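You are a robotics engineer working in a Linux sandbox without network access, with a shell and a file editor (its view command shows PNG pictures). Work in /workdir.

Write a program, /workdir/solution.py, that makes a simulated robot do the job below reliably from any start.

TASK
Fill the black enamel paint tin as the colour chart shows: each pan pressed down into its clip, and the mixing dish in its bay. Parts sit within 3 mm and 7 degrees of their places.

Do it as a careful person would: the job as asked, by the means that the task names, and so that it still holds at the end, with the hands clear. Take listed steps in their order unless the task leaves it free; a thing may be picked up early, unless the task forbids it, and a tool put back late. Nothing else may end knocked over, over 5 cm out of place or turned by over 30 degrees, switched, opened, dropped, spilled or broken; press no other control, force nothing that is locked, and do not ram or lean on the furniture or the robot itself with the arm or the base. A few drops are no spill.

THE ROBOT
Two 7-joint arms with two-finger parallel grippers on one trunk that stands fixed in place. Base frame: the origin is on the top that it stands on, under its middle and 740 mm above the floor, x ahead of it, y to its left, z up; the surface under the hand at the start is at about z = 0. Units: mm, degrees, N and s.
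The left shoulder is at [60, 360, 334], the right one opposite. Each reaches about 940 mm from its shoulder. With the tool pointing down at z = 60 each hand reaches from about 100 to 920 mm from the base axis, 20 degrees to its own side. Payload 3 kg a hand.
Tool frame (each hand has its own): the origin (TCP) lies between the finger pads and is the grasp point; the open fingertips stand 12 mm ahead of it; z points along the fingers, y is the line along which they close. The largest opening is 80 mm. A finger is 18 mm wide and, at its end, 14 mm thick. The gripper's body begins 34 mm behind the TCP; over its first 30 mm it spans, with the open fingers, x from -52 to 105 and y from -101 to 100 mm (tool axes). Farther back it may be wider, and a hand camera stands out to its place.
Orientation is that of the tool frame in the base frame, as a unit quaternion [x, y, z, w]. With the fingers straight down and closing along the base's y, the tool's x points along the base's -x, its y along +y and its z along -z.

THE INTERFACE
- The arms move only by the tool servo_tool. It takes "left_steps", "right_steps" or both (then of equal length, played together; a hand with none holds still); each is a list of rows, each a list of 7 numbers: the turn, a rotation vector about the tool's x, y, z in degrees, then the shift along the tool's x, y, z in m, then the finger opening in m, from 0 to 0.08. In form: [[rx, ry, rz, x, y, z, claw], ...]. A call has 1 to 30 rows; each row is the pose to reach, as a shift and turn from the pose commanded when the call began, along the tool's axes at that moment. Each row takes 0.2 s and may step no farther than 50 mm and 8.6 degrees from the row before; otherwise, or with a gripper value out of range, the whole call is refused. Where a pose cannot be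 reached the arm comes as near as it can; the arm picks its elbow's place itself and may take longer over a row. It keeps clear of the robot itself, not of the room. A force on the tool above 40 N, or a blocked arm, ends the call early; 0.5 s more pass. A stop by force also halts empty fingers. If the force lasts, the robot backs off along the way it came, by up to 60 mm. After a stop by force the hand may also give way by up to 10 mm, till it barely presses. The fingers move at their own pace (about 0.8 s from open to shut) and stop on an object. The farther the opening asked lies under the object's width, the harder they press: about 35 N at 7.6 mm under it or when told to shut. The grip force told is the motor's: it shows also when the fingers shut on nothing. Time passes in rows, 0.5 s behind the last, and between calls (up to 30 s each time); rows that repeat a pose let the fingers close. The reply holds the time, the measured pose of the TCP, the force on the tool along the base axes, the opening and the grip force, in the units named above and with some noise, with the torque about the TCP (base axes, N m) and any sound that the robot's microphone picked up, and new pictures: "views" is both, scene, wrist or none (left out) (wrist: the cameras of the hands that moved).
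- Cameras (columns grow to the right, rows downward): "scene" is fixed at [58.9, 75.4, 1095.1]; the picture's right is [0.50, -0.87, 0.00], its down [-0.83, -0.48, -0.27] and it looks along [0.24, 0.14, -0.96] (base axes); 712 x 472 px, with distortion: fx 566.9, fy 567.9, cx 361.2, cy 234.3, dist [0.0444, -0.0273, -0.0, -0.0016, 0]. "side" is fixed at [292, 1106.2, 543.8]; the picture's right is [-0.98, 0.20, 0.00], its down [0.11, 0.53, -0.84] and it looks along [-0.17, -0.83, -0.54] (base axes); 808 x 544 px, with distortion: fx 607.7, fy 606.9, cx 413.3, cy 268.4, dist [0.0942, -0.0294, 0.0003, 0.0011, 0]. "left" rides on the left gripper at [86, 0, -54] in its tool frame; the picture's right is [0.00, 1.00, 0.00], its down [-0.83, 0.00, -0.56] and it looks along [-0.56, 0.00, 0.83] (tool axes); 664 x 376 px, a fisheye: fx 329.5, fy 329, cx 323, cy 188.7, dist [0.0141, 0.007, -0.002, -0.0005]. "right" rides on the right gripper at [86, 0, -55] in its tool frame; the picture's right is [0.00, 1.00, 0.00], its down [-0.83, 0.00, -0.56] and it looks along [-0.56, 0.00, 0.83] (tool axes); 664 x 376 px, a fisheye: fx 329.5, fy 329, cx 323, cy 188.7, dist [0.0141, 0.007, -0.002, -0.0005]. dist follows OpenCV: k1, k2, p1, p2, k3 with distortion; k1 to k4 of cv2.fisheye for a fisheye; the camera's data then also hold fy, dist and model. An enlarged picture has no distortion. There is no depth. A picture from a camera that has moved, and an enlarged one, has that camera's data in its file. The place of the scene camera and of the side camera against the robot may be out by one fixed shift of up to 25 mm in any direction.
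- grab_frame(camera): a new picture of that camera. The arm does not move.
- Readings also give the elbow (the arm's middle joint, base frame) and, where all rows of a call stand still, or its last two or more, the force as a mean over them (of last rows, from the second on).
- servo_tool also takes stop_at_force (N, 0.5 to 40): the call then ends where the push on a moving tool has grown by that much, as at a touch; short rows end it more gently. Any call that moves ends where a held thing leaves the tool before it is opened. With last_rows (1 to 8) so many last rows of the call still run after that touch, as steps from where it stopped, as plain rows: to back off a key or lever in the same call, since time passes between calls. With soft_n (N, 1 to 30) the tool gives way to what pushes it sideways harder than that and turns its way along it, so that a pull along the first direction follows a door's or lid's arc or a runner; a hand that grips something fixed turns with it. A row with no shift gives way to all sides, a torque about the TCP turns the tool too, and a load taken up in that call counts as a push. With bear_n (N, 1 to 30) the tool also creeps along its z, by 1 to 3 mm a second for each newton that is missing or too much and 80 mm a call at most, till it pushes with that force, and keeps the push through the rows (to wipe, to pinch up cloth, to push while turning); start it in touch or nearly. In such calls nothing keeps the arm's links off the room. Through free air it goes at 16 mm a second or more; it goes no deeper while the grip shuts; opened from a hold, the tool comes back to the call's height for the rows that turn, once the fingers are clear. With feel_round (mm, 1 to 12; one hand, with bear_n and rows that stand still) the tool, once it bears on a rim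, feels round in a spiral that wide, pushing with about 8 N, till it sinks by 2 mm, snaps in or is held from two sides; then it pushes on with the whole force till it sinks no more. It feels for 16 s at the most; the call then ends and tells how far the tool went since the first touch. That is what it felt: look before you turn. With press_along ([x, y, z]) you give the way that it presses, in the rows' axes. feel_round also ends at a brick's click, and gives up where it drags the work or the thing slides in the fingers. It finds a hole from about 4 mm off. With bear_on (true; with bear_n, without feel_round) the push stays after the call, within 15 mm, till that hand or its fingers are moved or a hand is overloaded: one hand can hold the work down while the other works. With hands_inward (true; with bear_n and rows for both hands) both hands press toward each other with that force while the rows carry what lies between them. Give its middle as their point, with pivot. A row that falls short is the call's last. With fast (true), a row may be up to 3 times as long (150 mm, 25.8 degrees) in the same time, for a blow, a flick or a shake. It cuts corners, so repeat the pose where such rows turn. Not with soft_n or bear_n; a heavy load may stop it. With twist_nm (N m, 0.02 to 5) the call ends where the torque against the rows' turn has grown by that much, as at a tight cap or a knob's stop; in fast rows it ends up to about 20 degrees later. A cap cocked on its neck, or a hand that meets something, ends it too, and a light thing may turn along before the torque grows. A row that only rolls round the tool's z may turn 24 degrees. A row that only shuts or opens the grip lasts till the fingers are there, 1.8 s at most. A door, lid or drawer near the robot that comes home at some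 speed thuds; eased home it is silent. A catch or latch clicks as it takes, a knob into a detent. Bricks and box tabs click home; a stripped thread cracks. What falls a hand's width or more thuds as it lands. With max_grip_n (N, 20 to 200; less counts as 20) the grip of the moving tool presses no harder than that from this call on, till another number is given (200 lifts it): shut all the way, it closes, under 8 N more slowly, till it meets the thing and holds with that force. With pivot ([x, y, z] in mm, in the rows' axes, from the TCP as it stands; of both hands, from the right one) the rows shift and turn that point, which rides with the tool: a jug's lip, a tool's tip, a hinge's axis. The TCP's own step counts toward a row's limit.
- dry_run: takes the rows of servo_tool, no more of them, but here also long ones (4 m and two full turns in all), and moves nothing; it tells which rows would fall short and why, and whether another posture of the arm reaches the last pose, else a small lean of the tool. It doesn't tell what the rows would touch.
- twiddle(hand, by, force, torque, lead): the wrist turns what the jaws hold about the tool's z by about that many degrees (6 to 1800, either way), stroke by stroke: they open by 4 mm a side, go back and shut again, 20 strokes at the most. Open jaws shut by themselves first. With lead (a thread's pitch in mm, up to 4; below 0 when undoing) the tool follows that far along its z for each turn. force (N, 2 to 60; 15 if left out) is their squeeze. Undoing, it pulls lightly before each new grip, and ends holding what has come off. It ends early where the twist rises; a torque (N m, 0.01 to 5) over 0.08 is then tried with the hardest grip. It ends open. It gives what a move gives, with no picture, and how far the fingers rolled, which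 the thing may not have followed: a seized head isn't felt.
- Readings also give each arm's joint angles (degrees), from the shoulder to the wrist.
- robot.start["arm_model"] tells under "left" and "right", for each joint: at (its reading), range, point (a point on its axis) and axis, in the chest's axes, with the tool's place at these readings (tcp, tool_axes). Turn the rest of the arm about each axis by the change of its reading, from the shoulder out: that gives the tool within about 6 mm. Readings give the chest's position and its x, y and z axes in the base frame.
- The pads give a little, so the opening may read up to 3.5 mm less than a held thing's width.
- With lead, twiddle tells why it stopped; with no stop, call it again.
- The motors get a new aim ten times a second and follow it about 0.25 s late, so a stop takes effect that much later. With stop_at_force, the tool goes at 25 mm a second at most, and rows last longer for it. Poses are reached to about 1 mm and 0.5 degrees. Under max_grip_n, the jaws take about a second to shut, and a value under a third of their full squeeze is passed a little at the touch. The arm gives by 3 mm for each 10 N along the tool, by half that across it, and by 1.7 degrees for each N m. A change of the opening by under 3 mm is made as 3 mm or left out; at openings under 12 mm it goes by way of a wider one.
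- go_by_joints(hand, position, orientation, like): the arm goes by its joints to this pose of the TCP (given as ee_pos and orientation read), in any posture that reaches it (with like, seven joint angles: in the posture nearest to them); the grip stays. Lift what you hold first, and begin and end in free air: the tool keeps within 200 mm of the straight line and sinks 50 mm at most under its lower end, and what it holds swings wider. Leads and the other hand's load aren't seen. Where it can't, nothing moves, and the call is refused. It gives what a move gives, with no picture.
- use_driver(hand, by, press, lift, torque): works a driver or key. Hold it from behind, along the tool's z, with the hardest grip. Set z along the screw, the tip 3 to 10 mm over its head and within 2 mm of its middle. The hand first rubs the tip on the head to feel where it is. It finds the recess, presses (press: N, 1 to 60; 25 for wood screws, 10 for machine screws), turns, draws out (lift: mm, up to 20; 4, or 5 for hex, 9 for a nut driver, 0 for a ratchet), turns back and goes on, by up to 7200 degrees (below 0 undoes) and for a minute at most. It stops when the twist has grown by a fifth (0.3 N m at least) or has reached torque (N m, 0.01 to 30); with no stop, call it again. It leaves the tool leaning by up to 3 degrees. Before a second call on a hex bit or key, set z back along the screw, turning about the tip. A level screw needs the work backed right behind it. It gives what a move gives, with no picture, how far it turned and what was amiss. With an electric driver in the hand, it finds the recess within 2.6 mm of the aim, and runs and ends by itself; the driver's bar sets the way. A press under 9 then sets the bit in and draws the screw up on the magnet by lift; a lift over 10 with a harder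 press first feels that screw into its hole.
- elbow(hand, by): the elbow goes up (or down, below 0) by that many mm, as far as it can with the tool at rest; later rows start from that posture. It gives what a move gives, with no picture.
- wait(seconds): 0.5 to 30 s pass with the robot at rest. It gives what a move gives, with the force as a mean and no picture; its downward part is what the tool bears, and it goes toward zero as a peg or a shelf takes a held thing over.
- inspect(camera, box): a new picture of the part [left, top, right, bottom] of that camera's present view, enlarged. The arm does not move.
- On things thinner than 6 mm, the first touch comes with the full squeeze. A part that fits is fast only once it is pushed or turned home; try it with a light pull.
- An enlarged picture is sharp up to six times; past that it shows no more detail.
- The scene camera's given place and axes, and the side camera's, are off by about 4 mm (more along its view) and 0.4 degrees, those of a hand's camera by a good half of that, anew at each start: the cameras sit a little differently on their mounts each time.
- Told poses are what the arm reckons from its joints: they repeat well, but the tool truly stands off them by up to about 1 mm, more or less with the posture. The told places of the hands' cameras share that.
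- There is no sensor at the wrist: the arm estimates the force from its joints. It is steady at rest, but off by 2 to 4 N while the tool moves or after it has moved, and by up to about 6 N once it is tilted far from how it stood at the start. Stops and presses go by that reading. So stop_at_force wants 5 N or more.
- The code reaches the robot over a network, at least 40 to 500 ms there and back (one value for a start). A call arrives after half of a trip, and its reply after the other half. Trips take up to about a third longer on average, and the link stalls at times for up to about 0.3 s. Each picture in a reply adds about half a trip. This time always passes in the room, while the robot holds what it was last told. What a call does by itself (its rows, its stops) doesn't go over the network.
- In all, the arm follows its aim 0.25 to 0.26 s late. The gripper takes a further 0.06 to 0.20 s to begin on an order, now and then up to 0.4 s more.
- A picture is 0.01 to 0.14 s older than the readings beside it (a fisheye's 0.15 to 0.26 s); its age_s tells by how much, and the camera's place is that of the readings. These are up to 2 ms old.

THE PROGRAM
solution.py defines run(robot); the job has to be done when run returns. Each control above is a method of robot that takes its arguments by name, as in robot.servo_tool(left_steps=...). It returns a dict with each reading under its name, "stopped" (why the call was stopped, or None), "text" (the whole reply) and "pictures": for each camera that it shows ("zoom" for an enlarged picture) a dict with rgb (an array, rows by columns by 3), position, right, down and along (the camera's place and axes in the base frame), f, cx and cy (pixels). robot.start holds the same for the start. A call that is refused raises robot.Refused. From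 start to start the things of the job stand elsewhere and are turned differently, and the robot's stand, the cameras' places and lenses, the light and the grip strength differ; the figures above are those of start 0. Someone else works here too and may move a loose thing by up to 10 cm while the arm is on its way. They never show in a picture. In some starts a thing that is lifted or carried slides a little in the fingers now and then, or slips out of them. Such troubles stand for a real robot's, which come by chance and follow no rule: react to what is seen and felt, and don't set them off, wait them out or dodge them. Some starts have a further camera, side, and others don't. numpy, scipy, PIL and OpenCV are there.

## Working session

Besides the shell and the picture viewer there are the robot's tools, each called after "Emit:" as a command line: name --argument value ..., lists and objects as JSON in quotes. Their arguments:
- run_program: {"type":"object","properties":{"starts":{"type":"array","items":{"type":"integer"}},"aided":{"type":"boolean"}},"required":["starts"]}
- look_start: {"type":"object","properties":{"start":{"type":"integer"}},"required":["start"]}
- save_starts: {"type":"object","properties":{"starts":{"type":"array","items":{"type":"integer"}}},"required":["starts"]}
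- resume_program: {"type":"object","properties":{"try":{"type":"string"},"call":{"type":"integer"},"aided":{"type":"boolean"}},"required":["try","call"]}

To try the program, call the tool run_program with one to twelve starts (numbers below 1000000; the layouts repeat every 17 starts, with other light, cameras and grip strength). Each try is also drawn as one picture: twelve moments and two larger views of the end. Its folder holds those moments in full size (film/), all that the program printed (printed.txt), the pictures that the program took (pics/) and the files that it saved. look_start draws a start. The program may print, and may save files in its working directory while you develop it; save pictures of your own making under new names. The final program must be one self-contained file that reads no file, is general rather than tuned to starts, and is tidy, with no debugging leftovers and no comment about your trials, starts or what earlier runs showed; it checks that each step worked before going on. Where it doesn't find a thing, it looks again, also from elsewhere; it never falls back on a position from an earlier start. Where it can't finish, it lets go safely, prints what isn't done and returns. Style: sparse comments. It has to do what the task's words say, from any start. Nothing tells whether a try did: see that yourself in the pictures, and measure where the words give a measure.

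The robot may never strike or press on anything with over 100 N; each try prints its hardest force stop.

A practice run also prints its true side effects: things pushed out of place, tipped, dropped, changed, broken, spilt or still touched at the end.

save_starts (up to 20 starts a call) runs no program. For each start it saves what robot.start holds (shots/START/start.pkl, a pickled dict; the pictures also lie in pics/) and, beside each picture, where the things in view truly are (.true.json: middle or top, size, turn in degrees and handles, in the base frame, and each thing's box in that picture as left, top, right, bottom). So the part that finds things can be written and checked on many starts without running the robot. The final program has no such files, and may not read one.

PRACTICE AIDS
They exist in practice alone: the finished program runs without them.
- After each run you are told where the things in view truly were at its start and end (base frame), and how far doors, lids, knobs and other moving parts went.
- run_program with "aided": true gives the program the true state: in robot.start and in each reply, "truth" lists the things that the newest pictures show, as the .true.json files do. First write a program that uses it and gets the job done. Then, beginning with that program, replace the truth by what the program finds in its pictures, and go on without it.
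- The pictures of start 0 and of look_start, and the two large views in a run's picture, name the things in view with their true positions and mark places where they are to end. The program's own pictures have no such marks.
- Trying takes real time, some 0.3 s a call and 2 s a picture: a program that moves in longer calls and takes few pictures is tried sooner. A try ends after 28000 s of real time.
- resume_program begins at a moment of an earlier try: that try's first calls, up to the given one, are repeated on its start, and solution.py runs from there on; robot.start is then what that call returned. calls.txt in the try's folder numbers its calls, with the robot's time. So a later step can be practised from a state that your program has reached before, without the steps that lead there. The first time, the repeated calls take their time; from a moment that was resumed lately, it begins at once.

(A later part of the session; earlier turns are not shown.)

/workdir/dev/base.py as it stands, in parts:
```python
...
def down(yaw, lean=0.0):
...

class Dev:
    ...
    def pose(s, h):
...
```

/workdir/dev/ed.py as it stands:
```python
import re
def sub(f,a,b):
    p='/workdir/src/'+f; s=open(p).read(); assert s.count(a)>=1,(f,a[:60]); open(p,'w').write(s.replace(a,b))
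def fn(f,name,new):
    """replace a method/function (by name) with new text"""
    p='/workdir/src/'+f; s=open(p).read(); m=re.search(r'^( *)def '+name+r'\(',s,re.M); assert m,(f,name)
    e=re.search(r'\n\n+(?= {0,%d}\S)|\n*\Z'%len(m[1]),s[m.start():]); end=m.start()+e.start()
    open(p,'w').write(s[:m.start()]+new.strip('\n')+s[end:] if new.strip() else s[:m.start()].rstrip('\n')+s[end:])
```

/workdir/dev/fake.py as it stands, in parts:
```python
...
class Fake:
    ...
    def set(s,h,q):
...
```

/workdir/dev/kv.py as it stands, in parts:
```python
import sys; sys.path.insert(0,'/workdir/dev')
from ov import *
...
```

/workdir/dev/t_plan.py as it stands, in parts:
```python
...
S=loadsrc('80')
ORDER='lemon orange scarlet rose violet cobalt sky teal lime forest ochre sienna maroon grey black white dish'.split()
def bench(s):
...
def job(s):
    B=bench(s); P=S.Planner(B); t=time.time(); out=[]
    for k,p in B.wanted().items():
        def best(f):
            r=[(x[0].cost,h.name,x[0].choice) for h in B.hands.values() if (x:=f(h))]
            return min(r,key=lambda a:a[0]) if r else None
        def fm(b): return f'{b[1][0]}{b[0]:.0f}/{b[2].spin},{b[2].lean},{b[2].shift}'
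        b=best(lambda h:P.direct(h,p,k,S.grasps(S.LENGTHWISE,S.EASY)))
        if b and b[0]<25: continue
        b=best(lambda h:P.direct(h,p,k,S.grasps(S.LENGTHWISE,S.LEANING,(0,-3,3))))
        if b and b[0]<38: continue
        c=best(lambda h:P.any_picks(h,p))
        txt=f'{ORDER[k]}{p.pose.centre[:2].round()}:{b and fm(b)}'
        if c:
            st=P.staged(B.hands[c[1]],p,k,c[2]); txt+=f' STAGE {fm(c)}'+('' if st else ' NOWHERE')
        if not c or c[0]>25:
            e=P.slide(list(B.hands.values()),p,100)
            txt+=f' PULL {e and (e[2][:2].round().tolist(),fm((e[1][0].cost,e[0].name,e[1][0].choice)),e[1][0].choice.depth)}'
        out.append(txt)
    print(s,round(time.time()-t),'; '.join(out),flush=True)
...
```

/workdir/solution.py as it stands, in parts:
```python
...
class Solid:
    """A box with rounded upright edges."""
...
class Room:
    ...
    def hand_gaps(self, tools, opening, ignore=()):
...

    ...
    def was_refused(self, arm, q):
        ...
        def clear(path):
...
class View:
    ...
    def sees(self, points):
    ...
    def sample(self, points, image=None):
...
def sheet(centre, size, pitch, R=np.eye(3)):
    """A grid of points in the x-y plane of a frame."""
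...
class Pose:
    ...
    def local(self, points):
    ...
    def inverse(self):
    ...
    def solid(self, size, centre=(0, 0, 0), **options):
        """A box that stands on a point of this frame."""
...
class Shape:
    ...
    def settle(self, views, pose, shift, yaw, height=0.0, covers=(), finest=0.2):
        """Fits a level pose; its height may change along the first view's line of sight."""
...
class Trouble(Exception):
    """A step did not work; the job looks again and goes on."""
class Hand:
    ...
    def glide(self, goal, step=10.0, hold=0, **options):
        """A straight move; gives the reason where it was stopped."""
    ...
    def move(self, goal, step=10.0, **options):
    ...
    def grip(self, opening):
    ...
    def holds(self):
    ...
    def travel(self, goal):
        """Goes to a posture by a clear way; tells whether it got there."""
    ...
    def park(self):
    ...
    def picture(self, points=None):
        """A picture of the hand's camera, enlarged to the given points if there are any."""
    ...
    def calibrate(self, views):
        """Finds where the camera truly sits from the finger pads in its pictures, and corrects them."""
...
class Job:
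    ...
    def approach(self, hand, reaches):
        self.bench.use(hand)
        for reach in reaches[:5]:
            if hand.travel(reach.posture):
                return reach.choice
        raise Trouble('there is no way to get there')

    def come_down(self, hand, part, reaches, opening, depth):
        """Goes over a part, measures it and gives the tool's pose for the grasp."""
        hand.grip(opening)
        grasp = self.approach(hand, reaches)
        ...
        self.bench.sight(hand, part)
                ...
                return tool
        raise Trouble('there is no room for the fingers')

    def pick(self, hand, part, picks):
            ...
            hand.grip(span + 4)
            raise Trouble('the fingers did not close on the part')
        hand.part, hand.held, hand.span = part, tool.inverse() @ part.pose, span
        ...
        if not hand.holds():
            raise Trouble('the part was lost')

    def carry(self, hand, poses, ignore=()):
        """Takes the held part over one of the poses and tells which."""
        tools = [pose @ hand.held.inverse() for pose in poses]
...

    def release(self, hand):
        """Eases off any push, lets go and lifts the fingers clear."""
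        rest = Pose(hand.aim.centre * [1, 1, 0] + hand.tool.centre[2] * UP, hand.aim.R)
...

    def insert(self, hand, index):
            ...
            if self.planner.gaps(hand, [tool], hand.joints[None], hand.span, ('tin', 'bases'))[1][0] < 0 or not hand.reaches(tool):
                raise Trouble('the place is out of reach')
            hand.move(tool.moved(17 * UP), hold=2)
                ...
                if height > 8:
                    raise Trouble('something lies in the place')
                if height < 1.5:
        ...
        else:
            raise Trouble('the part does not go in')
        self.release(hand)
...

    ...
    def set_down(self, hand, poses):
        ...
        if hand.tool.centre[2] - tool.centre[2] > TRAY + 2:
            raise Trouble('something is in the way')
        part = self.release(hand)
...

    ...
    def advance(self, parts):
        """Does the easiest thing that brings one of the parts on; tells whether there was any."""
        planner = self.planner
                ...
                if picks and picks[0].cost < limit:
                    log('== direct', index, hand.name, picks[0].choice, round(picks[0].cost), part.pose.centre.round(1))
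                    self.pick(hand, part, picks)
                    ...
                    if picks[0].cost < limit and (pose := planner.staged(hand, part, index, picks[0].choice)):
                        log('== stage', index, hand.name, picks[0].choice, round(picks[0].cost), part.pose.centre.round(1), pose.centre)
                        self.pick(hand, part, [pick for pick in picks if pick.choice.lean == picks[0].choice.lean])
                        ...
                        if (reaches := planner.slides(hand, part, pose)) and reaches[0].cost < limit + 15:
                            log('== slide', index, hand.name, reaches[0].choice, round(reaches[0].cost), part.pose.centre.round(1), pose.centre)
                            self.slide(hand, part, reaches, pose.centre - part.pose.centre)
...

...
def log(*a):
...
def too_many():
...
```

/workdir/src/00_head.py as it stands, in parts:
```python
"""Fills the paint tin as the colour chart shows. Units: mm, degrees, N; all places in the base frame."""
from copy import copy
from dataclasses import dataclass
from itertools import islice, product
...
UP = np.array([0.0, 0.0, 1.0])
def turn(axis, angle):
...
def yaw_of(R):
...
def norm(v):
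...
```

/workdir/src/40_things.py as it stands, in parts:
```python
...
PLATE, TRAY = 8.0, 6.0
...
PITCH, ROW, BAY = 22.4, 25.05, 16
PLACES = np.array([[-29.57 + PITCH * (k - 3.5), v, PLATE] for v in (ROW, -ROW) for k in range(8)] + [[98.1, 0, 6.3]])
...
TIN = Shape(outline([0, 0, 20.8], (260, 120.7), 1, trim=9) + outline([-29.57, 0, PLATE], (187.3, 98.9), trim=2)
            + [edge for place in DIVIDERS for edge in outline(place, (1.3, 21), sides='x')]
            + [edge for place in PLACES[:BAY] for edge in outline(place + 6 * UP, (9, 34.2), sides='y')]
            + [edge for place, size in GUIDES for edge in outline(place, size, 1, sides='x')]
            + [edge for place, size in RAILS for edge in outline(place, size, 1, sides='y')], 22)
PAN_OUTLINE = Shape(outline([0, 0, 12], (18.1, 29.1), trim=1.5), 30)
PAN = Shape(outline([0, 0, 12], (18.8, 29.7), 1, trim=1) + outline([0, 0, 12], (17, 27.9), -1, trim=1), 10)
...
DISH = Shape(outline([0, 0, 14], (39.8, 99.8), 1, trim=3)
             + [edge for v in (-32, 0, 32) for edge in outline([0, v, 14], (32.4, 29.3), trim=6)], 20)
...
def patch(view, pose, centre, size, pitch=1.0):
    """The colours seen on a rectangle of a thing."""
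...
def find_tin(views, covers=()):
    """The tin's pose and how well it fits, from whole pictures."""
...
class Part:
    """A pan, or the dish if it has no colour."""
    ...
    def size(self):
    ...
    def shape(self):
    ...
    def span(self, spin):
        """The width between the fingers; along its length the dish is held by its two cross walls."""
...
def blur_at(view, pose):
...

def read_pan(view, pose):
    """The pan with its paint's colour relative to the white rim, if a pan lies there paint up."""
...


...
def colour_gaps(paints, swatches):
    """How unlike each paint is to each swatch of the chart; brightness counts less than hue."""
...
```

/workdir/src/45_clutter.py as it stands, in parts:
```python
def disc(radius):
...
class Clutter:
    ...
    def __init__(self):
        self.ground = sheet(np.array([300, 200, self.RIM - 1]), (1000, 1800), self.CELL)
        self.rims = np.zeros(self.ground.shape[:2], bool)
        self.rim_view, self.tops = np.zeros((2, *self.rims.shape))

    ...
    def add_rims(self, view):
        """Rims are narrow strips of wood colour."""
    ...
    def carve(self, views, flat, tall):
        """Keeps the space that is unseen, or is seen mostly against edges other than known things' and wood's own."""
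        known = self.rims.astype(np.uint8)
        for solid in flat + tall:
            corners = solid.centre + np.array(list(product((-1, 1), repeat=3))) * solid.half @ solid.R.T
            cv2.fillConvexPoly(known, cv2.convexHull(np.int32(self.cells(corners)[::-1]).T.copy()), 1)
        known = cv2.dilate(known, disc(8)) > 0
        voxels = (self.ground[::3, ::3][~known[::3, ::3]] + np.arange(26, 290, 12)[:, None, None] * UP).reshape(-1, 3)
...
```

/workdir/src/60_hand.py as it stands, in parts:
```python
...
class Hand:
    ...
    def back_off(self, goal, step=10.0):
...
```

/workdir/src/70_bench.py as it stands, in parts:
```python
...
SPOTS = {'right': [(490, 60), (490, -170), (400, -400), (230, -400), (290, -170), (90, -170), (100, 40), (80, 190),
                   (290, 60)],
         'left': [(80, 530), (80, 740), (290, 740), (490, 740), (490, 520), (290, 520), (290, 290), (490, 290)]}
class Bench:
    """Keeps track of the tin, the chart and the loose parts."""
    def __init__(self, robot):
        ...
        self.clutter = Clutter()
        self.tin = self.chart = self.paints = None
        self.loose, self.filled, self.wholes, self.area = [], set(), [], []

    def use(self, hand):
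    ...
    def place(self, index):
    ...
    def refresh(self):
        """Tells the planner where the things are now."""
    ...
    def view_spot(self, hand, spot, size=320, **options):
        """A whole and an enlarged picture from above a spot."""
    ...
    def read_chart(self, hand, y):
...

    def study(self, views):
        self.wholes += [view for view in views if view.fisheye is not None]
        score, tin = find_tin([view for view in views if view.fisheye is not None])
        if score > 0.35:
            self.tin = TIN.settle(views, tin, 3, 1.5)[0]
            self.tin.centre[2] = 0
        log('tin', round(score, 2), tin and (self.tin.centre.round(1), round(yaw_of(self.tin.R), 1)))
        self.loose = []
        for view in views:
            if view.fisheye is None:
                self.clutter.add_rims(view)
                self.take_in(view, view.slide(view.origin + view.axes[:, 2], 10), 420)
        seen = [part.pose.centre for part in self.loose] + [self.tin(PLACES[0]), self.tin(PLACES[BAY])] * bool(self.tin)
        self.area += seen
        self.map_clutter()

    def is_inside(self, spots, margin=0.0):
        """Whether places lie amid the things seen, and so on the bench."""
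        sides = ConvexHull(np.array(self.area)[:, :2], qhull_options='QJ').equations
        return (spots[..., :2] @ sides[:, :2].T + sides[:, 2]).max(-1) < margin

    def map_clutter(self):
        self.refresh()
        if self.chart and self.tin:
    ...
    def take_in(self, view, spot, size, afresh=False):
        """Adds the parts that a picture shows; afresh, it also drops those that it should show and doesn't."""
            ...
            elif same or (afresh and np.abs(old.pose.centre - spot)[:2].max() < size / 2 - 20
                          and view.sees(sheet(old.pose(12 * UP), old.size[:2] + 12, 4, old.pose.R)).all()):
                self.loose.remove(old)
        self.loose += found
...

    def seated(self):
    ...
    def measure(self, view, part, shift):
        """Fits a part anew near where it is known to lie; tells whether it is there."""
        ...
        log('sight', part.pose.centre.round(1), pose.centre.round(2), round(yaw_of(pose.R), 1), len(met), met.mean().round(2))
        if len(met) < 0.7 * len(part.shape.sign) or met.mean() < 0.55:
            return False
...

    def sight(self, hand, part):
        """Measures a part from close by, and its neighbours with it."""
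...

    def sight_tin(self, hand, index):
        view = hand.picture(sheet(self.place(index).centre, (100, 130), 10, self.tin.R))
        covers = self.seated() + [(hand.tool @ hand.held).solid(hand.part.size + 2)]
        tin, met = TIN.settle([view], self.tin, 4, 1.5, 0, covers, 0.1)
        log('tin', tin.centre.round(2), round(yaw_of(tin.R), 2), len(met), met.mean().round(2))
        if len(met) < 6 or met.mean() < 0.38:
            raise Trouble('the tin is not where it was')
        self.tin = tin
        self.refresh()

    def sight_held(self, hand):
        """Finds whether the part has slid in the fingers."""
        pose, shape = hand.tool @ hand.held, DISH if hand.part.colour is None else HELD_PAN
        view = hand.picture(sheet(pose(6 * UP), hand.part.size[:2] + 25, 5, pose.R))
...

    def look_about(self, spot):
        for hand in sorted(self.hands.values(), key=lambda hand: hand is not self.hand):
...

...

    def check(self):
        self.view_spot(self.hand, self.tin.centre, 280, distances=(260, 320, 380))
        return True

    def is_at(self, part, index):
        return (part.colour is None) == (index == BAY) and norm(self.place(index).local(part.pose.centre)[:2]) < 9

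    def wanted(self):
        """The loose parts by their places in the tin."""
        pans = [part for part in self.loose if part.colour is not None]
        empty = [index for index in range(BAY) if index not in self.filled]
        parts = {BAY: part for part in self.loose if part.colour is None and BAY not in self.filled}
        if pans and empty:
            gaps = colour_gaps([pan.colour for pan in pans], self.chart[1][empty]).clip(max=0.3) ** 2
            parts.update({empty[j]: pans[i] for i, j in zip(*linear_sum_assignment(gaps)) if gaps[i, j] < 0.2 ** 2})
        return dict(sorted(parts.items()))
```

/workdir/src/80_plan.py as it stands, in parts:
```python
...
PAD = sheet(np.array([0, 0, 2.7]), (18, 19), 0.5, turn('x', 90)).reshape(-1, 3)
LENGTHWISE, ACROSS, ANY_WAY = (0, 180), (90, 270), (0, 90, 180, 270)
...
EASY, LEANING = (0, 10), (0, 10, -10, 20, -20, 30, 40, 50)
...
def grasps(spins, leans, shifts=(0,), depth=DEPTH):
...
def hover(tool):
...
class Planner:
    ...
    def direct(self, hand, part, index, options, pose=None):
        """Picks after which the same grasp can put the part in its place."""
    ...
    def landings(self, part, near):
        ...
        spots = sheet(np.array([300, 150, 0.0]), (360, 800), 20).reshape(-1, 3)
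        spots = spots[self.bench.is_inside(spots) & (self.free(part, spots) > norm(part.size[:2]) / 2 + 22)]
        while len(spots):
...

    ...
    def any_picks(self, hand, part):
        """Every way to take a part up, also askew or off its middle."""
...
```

```bash
cd /workdir && python3 - <<'EOF'
import sys; sys.path.insert(0,'dev')
from ed import *
# clutter remembers where known things have lain
sub('45_clutter.py',"self.rims = np.zeros(self.ground.shape[:2], bool)","self.rims, self.known = np.zeros(self.ground.shape[:2], bool), np.zeros(self.ground.shape[:2], np.uint8)")
sub('45_clutter.py',"""        known = self.rims.astype(np.uint8)
""","")
sub('45_clutter.py',"cv2.fillConvexPoly(known,","cv2.fillConvexPoly(self.known,")
sub('45_clutter.py',"known = cv2.dilate(known, disc(8)) > 0","known = cv2.dilate(self.known | self.rims, disc(8)) > 0")
fn('70_bench.py','survey','''
    def aside(self, spot, distance):
        """A place near a spot, in another direction each time."""
        self.looks += 1
        return np.r_[spot[:2], 0] + turn('z', 137 * self.looks)[:, 0] * distance

    def survey(self, scatter):
        """Looks over the whole bench with both hands, staying high above what is not yet known."""
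        self.room.solids['unseen'] = [Solid((500, 0, 80), (1200, 3000, 160)), Solid((750, 0, 145), (500, 3000, 290))]
        for hand in self.hands.values():
            if hand.aim.centre[2] < 365:
                hand.glide(Pose(np.array([min(hand.aim.centre[0], 440), hand.aim.centre[1], 370]), hand.aim.R), 40)
        views = []
        for name, y in (('right', 30), ('left', 330)):
            hand = self.use(self.hands[name])
            own = [view for spot in SPOTS[name] for view in self.view_spot(hand, self.aside(spot, scatter))]
            hand.calibrate(own)
            views += own
            self.read_chart(hand, y + scatter)
        for y in (180, 480, -120, 260, 100):
            if not self.chart or self.chart[2] < 0.55:
                self.read_chart(self.use(self.hands['left' if y > 100 else 'right']), y + scatter)
        self.study(views)
''')
sub('70_bench.py',"self.tin = self.chart = self.paints = None","self.tin = self.chart = None\n        self.looks = 0")
fn('70_bench.py','study','''
    def study(self, views):
        wholes, zooms = views[::2], views[1::2]
        self.wholes += wholes
        self.track_tin(views)
        self.loose = []
        for view in zooms:
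            self.clutter.add_rims(view)
            self.take_in(view, view.slide(view.origin + view.axes[:, 2], 10), 420)
        self.area += [part.pose.centre for part in self.loose]
        self.area += list(self.tin(PLACES)) if self.tin else []
        self.map_clutter()

    def track_tin(self, views):
        """Takes the tin's pose from pairs of pictures, if they show it elsewhere than known."""
        score, tin = find_tin(views[::2])
        log('find tin', round(score, 2), tin and tin.centre.round(1))
        if score > (0.45 if self.tin else 0.35):
            tin = TIN.settle(views, Pose(tin.centre * [1, 1, 0], tin.R), 3, 1.5)[0]
            if not self.tin or norm(tin(PLACES) - self.tin(PLACES)).max() > 8:
                log('TIN', tin.centre.round(1), round(yaw_of(tin.R), 1))
                self.tin = tin
''')
sub('70_bench.py',"""                          and view.sees(sheet(old.pose(12 * UP), old.size[:2] + 12, 4, old.pose.R)).all()):""",
"""                          and view.sees(sheet(old.pose(12 * UP), old.size[:2] + 12, 4, old.pose.R)).all()
                          and not self.measure(view, old, 3)):""")
sub('70_bench.py',"if len(met) < 0.7 * len(part.shape.sign) or","if len(met) < 0.55 * len(part.shape.sign) or")
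fn('70_bench.py','sight_tin','''
    def sight_tin(self, hand, index):
        view = hand.picture(sheet(self.place(index).centre, (100, 130), 10, self.tin.R))
        covers = self.seated() + [(hand.tool @ hand.held).solid(hand.part.size + 2)]
        tin, met = TIN.settle([view], self.tin, 4, 1.5, 0, covers, 0.1)
        log('tin', tin.centre.round(2), round(yaw_of(tin.R), 2), len(met), met.mean().round(2))
        moved = norm(tin(PLACES[index]) - self.tin(PLACES[index])) > 4.8 or norm(tin.R[:, 0] - self.tin.R[:, 0]) > 0.03
        if fits := len(met) > 5 and met.mean() > 0.36:
            self.tin = tin
            self.refresh()
        if moved or not fits:
            raise Trouble('the tin is not where it was')
''')
fn('70_bench.py','look_about','''
    def look_about(self, spot, hand=None):
        """Looks anew at the things round a spot; gives the enlarged picture."""
        first = hand or self.hand
        for hand in sorted(self.hands.values(), key=lambda hand: hand is not first):
            if views := self.view_spot(self.use(hand), self.aside(spot, 20), 300, distances=(300, 360, 420)):
                self.track_tin(views)
                self.take_in(views[1], spot, 300, afresh=True)
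                return views[1]
            if hand.part:
                break
        return None
''')
fn('70_bench.py','search','''
    def lacking(self):
        return len(self.wanted()) + len(self.filled) < len(PLACES)

    def search(self):
        for name, spots in SPOTS.items():
            for spot in spots:
                if self.lacking():
                    self.look_about(self.aside(spot, 50), self.hands[name])
        self.map_clutter()
''')
fn('70_bench.py','check','''
    def check(self):
        """Looks at the filled tin and gives the places where the right part is not seen."""
        faults = set(self.filled)
        for _ in range(3):
            view = faults and self.look_about(self.tin.centre)
            if view:
                faults &= self.faults(view)
        return faults

    def faults(self, view):
        tin = TIN.settle([view], self.tin, 4, 1.5, 0, self.seated())[0]
        seats = {index: Pose(tin(PLACES[index]), tin.R) for index in sorted(self.filled)}
        pans = [index for index in seats if index != BAY and view.sees(seats[index](PAN.middle)).all()]
        faults = set(seats)
        if pans:
            paints = [paint_of(view, PAN.settle([view], seats[index], 1.5, 2)[0]) for index in pans]
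            gaps = colour_gaps(paints, self.chart[1][pans])
            log('check', gaps.diagonal().round(2), (gaps.argmin(1) == np.arange(len(pans))).all())
            faults -= {pans[i] for i, j in zip(*linear_sum_assignment(gaps ** 2)) if i == j and gaps[i, j] < 0.25}
        if BAY in seats:
            dish, met = DISH.settle([view], seats[BAY], 3, 3)
            log('check dish', seats[BAY].local(dish.centre).round(1), len(met), met.mean().round(2))
            if len(met) > 20 and met.mean() > 0.45 and norm(dish.centre - seats[BAY].centre) < 3:
                faults.remove(BAY)
        return faults
''')
fn('40_things.py','read_pan','''
def rings_of(view, pose):
    """The colours along a pan's four sides, from inside its rim to well outside, and the white of the rim."""
    sides = PAN_OUTLINE.middle[:, None] + np.linspace(-0.5, 0.5, 16)[:, None] * PAN_OUTLINE.span[:, None]
    rings = [pose(sides + PAN_OUTLINE.across[:, None] * offset) for offset in (-2.5, -0.3, 0, 0.3, 2.5, 9)]
    rings = np.array([np.median(view.sample(ring), 1) for ring in rings], float)
    white = np.sort(rings[1:4].max(0), 0)[1:].mean(0) + 1
    return rings / white, white


def paint_of(view, pose):
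    """A pan's colour relative to its white rim."""
    return np.median(patch(view, pose, 12 * UP, (13, 24)), 0) / rings_of(view, pose)[1]


def read_pan(view, pose):
    """The pan with its colour, if a pan lies there paint up."""
    inside = patch(view, pose, 12 * UP, (13, 24))
    if len(inside) < 250 or view.sees(pose(PAN.middle)).mean() < 0.85:
        return None
    rings, white = rings_of(view, pose)
    paint, rim, ground = paint_of(view, pose), rings[1:4].max(0).min(1), np.median(rings[5].mean(1))
    even = (inside / white).std(0).mean() < 0.06 and np.abs(rings[0] - paint).mean(1).max() < 0.08
    coloured = (rim - rings[0].min(1)).min() > 0.2
    pale = (rim - rings[4].min(1)).min() > 0.15 and ground < 0.8 and paint.min() > 0.6
    return Part(pose, paint, ground < 0.4, blur_at(view, pose)) if even and (coloured or pale) else None
''')
fn('80_plan.py','staged','''
    def staged(self, hand, part, index, grasp, limit):
        """A pose to put the part down in with this grasp, from which it can go straight to its place."""
        for spot in islice(self.landings(part, (part.pose.centre + self.bench.place(index).centre) / 2), 12):
            poses = [Pose(spot, turn('z', yaw)) for yaw in range(0, 360, 45)]
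            reaches = self.reaches(hand, [grasp.tool(part, pose) for pose in poses], grasp.opening(part) + 1, (part,))
            good = list(dict.fromkeys(reach.choice for reach in reaches if reach.cost < limit))
            for choice, taker in product(good[:3], self.bench.hands.values()):
                picks = self.direct(taker, part, index, grasps(LENGTHWISE, LEANING), poses[choice])
                if picks and picks[0].cost < limit + 5:
                    return poses[choice]
        return None
''')
sub('80_plan.py',"""> norm(part.size[:2]) / 2 + 22)]""","""> part.size[1] / 2 + 22)]""")
s=open('/workdir/dev/t_plan.py').read()
s=s.replace("P.staged(B.hands[c[1]],p,k,c[2])","P.staged(B.hands[c[1]],p,k,c[2],25) or P.staged(B.hands[c[1]],p,k,c[2],45)")
open('/workdir/dev/t_plan.py','w').write(s)
EOF
cat > src/90_job.py <<'EOF'
# ---------------------------------------------------------------- the job

NAMES = 'lemon orange scarlet rose violet cobalt sky teal lime forest ochre sienna maroon grey black white dish'.split()
NUDGES = [(0, 0), (0, 0), (0.9, 0), (-0.9, 0), (0, 1.2), (0, -1.2), (1.8, 0), (-1.8, 0)]


class Job:
    def __init__(self, robot):
        self.bench = Bench(robot)
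        self.planner = Planner(self.bench)
        self.attempt = None

    def approach(self, hand, reaches):
        self.bench.use(hand)
        for reach in reaches[:6]:
            if not self.bench.room.was_refused(hand.arm, reach.posture) and hand.travel(reach.posture):
                return reach.choice
        raise Trouble('there is no way to get there')

    def has_room(self, hand, tool, opening, ignore):
        return self.bench.room.hand_gaps([tool], opening, (ignore, 'bases'))[0] > -0.3 and hand.reaches(tool)

    def come_down(self, hand, part, picks):
        """Goes over a part, measures it and gives the tool's pose for the grasp."""
        opening = picks[0].choice.opening(part)
        hand.grip(opening)
        self.attempt = (hand.name, picks[0].choice.tool(part, part.pose))
        grasp = self.approach(hand, [pick for pick in picks if pick.choice.opening(part) == opening])
        self.attempt = (hand.name, grasp.tool(part, part.pose))
        self.bench.sight(hand, part)
        for shift in (0, 1.5, -1.5):
            tool = replace(grasp, shift=grasp.shift + shift).tool(part, part.pose)
            if self.has_room(hand, tool, opening, part):
                hand.move(tool.moved(12 * UP), hold=1)
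                return tool
        raise Trouble('there is no room for the fingers')

    def close(self, hand, part, tool, span):
        hand.grip(max(span - 8, 0) if span < norm(part.size[:2]) else 10)
        if not hand.holds() or hand.width > span + 1.5:
            hand.grip(span + 4)
            raise Trouble('the fingers did not close on the part')
        hand.part, hand.held, hand.span = part, tool.inverse() @ part.pose, span

    def pick(self, hand, part, picks):
        tool = self.come_down(hand, part, picks)
        hand.move(tool, 2, hold=1, stop_at_force=7)
        self.close(hand, part, tool, part.span(picks[0].choice.spin))
        self.bench.loose.remove(part)
        self.bench.refresh()
        self.lift(hand, tool)

    def lift(self, hand, tool):
        hand.back_off(tool.moved(14 * UP), 4)
        hand.move(hover(tool))
        if hand.part and not hand.holds():
            raise Trouble('the part was lost')

    def carry(self, hand, poses, ignore=()):
        """Takes the held part over one of the poses and tells which."""
        tools = [pose @ hand.held.inverse() for pose in poses]
        choice = self.approach(hand, self.planner.reaches(hand, tools, hand.span + 5, ignore))
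        self.attempt = (hand.name, tools[choice])
        if not hand.holds():
            raise Trouble('the part was lost')
        return choice

    def release(self, hand):
        """Eases off any push, lets go and lifts the fingers clear."""
        rest = Pose(hand.aim.centre * [1, 1, 0] + hand.tool.centre[2] * UP, hand.aim.R)
        if rest.centre[2] > hand.aim.centre[2] + 1:
            hand.back_off(rest, 3)
        hand.grip(hand.span + 5)
        part, hand.part = hand.part, None
        part.pose = hand.tool @ hand.held
        hand.back_off(rest.moved(12 * UP), 4)
        return rest

    def insert(self, hand, index):
        bench, part = self.bench, hand.part
        spin = LENGTHWISE[self.carry(hand, [bench.place(index).moved(spin=spin) for spin in LENGTHWISE], ('tin',))]
        for nudge in NUDGES:
            bench.sight_tin(hand, index)
            bench.sight_held(hand)
            seat = bench.place(index)
            tool = seat.moved(seat.R[:, :2] @ nudge, spin) @ hand.held.inverse()
            if not self.has_room(hand, tool, hand.span, 'tin'):
                raise Trouble('the place is out of reach')
            if self.lower(hand, tool, (8,) if index == BAY else (8, 20)) < (2 if index == BAY else 3.3):
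                rest = self.release(hand)
                if index == BAY or self.press(hand, seat):
                    bench.filled.add(index)
                    return self.lift(hand, tool)
                hand.grip(hand.span + 5)
                hand.move(rest.moved(14 * UP))
                hand.move(rest, 2, stop_at_force=7)
                self.close(hand, part, rest, hand.span)
            self.lift(hand, tool.moved(3 * UP))
        raise Trouble('the part does not go in')

    def lower(self, hand, tool, forces):
        """Takes the held part down into its place and tells how far above it stays."""
        hand.move(tool.moved(17 * UP), hold=2)
        for force in forces:
            hand.glide(tool.moved(-0.4 * force * UP), 1.2 if force < 10 else 0.8, stop_at_force=force)
            height = hand.tool.centre[2] - tool.centre[2]
            log('seat', force, (hand.tool.centre - tool.centre).round(2))
            if not hand.holds():
                raise Trouble('the part was lost')
            if height > 8.5:
                raise Trouble('something lies in the place')
            if height < 1.5:
                break
        return height

    def press(self, hand, seat):
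        """Presses a pan home with a fingertip on each end, and tells whether it is down."""
        hand.grip(16)
        if hand.holds():
            return False
        pad = PAD @ hand.aim.R.T
        tip = pad[pad[:, 2] < pad[:, 2].min() + 0.6].mean(0)
        touch = Pose(seat(12 * UP) - [*tip[:2], pad[:, 2].min()], hand.aim.R)
        hand.move(touch.moved(5 * UP), 4)
        for force in (24, 34):
            hand.glide(touch.moved(-0.5 * force * UP), 0.8, stop_at_force=force)
            height = hand.tool.centre[2] - touch.centre[2]
            log('press', force, (hand.tool.centre - touch.centre).round(2))
            if height < 1.2:
                break
        hand.back_off(touch.moved(7 * UP), 4)
        if height < -3:
            raise Trouble('the pan is not in its place')
        return height < 1.9

    def set_down(self, hand, poses):
        part, askew = hand.part, hand.span == norm(hand.part.size[:2])
        tool = poses[self.carry(hand, poses)] @ hand.held.inverse()
        if not hand.reaches(tool):
            raise Trouble('the spot is out of reach')
        hand.move(tool.moved(16 * UP))
        hand.glide(tool.moved(-5 * UP), 1.5, stop_at_force=6)
        if hand.tool.centre[2] - tool.centre[2] > TRAY + 5:
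            raise Trouble('something is in the way')
        rest = self.release(hand)
        part.pose = Pose(part.pose.centre, turn('z', yaw_of(part.pose.R)))
        self.bench.loose.append(part)
        self.bench.refresh()
        self.lift(hand, rest)
        if askew:
            self.bench.look_about(part.pose.centre)

    def slide(self, hand, part, picks, way):
        """Draws a pan out of a tight spot under the shut fingertips."""
        tool = self.come_down(hand, part, picks)
        if not hand.glide(tool.moved(-4 * UP), 1, stop_at_force=5):
            raise Trouble('the pan was not under the fingers')
        touch = Pose(tool.centre * [1, 1, 0] + (hand.tool.centre[2] - 2) * UP, tool.R)
        hand.move(touch, 1)
        hand.move(touch.moved(way), 2, hold=2)
        part.pose = part.pose.moved(way)
        self.bench.refresh()
        self.lift(hand, touch.moved(way))

    def fit_directly(self, hands, parts, options, limit):
        for hand, (index, part) in product(hands, parts.items()):
            picks = self.planner.direct(hand, part, index, options)
            if picks and picks[0].cost < limit:
                log('== direct', index, hand.name, picks[0].choice, round(picks[0].cost), part.pose.centre.round(1))
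                self.pick(hand, part, picks)
                self.insert(hand, index)
                return True
        return False

    def bring_out(self, hands, index, part, limit):
        """Moves a part to where it is easier to take."""
        found = [(picks, hand) for hand in hands if (picks := self.planner.any_picks(hand, part))]
        for picks, hand in sorted(found, key=lambda pair: pair[0][0].cost):
            grasp = picks[0].choice
            if picks[0].cost < limit and (pose := self.planner.staged(hand, part, index, grasp, min(limit, 60))):
                log('== stage', index, hand.name, grasp, round(picks[0].cost), part.pose.centre.round(1), pose.centre)
                self.pick(hand, part, [pick for pick in picks if pick.choice.lean == grasp.lean])
                self.set_down(hand, [pose, pose.moved(spin=180)])
                return True
        if index != BAY and (plan := self.planner.slide(hands, part, limit + 5)):
            hand, picks, way = plan
            log('== slide', index, hand.name, picks[0].choice, round(picks[0].cost), part.pose.centre.round(1), way)
            self.slide(hand, part, picks, way)
            return True
        return False

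    def advance(self, parts):
        """Does the easiest thing that brings one of the parts on; tells whether there was any."""
        hands = sorted(self.bench.hands.values(), key=lambda hand: hand is not self.bench.hand)
        return (self.fit_directly(hands, parts, grasps(LENGTHWISE, EASY), 20)
                or self.fit_directly(hands, parts, grasps(LENGTHWISE, LEANING), 26)
                or any(self.fit_directly(hands, parts, grasps(LENGTHWISE, LEANING, (0, -3, 3)), limit + 12)
                       or any(self.bring_out(hands, *item, limit) for item in parts.items())
                       for limit in (25, 45, 80, 130)))

    def recover(self):
        """Lifts the hand, looks at where it was and puts down what it still holds."""
        bench, hand = self.bench, self.bench.hand
        spot = hand.tool.centre
        if spot[2] < 48:
            hand.back_off(hand.tool.moved(14 * UP), 4)
            hand.glide(hover(hand.aim.moved(-6 * UP)))
        if not hand.holds():
            hand.part = None
        if bench.room.clutter:
            bench.look_about(spot)
        if hand.part:
            landings = list(islice(self.planner.landings(hand.part, bench.aside(spot, 100)), 5))
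            self.set_down(hand, [Pose(landing, turn('z', yaw)) for landing in landings for yaw in range(0, 360, 45)])

    def step(self):
        """Does the next thing; tells whether there was any."""
        bench = self.bench
        if not bench.room.clutter:
            return False
        parts = bench.wanted()
        return any(self.advance(group) for group in ({index: part for index, part in parts.items() if index != BAY},
                                                     {index: part for index, part in parts.items() if index == BAY}) if group)

    def rethink(self, attempt):
        """Looks again for whatever is missing or could not be reached."""
        bench = self.bench
        if not bench.room.clutter:
            return bench.survey(40 * attempt)
        for part in bench.wanted().values():
            bench.look_about(part.pose.centre)
        bench.search()
        bench.room.refused.clear()

    def work(self):
        bench, idle, troubles, troubled = self.bench, 0, 0, False
        for _ in range(150):
            try:
                if troubled:
                    self.recover()
                    troubled = False
                if len(bench.filled) == len(PLACES) or idle == 6:
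                    return bench.check()
                if not self.step():
                    idle += 1
                    self.rethink(idle - 1)
            except Trouble as trouble:
                log('TROUBLE', trouble)
                self.planner.failures += [self.attempt] * bool(self.attempt)
                self.attempt, troubled = None, True
                if too_many(): break
        return set()

    def let_go(self):
        """Lowers whatever a hand still holds till it touches, and takes both hands away."""
        for hand in self.bench.hands.values():
            with suppress(Trouble):
                if hand.part and hand.holds():
                    for _ in range(12):
                        if hand.glide(hand.aim.moved(-50 * UP), 2, stop_at_force=6):
                            break
                    self.lift(hand, self.release(hand))
        for hand in self.bench.hands.values():
            with suppress(Trouble):
                hand.park()


def run(robot):
    job = Job(robot)
    try:
        doubtful = job.work()
    finally:
        job.let_go()
    missing = [name for index, name in enumerate(NAMES) if index not in job.bench.filled]
    if missing:
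        print('Not in the tin:', ', '.join(missing))
    if doubtful:
        print('Put in, but not seen as the chart shows:', ', '.join(NAMES[index] for index in sorted(doubtful)))
    if not missing and not doubtful:
        print('The tin is filled as the chart shows.')
EOF
python3 - <<'EOF'
import sys; sys.path.insert(0,'/workdir/dev')
from ed import *
sub('00_head.py',"from copy import copy\nfrom dataclasses import dataclass","from contextlib import suppress\nfrom copy import copy\nfrom dataclasses import dataclass, replace")
EOF
cd /workdir; bash dev/build.sh; python3 -m pyflakes solution.py 2>/dev/null | head; time python3 dev/t_plan.py "(2,3,7,11,14,1)"
```

```text
built
2 9 orange[ 76. 467.]:None STAGE l62/315,55,4 PULL None; forest[79. 35.]:None STAGE r15/270,40,0; ochre[112. 236.]:l45/180,50,0 STAGE r8/270,-20,-4; white[ 256. -254.]:None STAGE l3/270,-10,0
3 12 scarlet[ 314. -329.]:None STAGE l6/90,-20,0; lime[165. 444.]:None STAGE l36/240,50,0 PULL ([75.0, 0.0], 'l41/225,40,0', 0); forest[ 294. -162.]:None STAGE l2/270,0,0; white[  87. -239.]:l41/180,-20,-3 STAGE l32/180,-20,-4 PULL ([8.0, 13.0], 'r74/300,40,0', 0)
7 9 orange[241. 411.]:l45/0,50,0 STAGE l21/270,40,0; forest[ 399. -334.]:None STAGE l3/90,0,0; maroon[ 170. -118.]:None STAGE l2/90,0,0; dish[ 273. -385.]:None STAGE l15/90,-20,-36 NOWHERE
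11 7 lemon[137. 433.]:None STAGE l43/270,55,0 PULL None; sky[ 295. -368.]:None STAGE r49/300,50,4 PULL None; maroon[ 450. -108.]:None STAGE r5/270,0,0
14 12 lemon[163. 287.]:None STAGE r36/120,50,4 PULL ([15.0, 0.0], 'r34/195,40,0', 0); grey[ 21. 696.]:None STAGE l14/90,-20,0
1 13 cobalt[ 258. -268.]:None STAGE l4/270,-10,0; lime[177. 397.]:r41/180,40,0 STAGE r30/180,50,0 PULL ([13.0, -8.0], 'r31/180,40,0', 0); ochre[234. 436.]:l45/180,50,0 STAGE l17/270,40,0; maroon[122.  52.]:None STAGE r6/90,-10,0
real	0m32.034s
user	1m0.905s
sys	0m0.967s
```

```bash
cd /workdir && ls && wc -l src/*.py
```

```text
__pycache__
dev
pics
runs
shots
solution.py
src
start0
v
   37 src/00_head.py
  150 src/10_body.py
  141 src/20_room.py
   58 src/30_camera.py
  120 src/35_shape.py
  156 src/40_things.py
   71 src/45_clutter.py
  157 src/60_hand.py
  255 src/70_bench.py
  177 src/80_plan.py
  280 src/90_job.py
 1602 total
```

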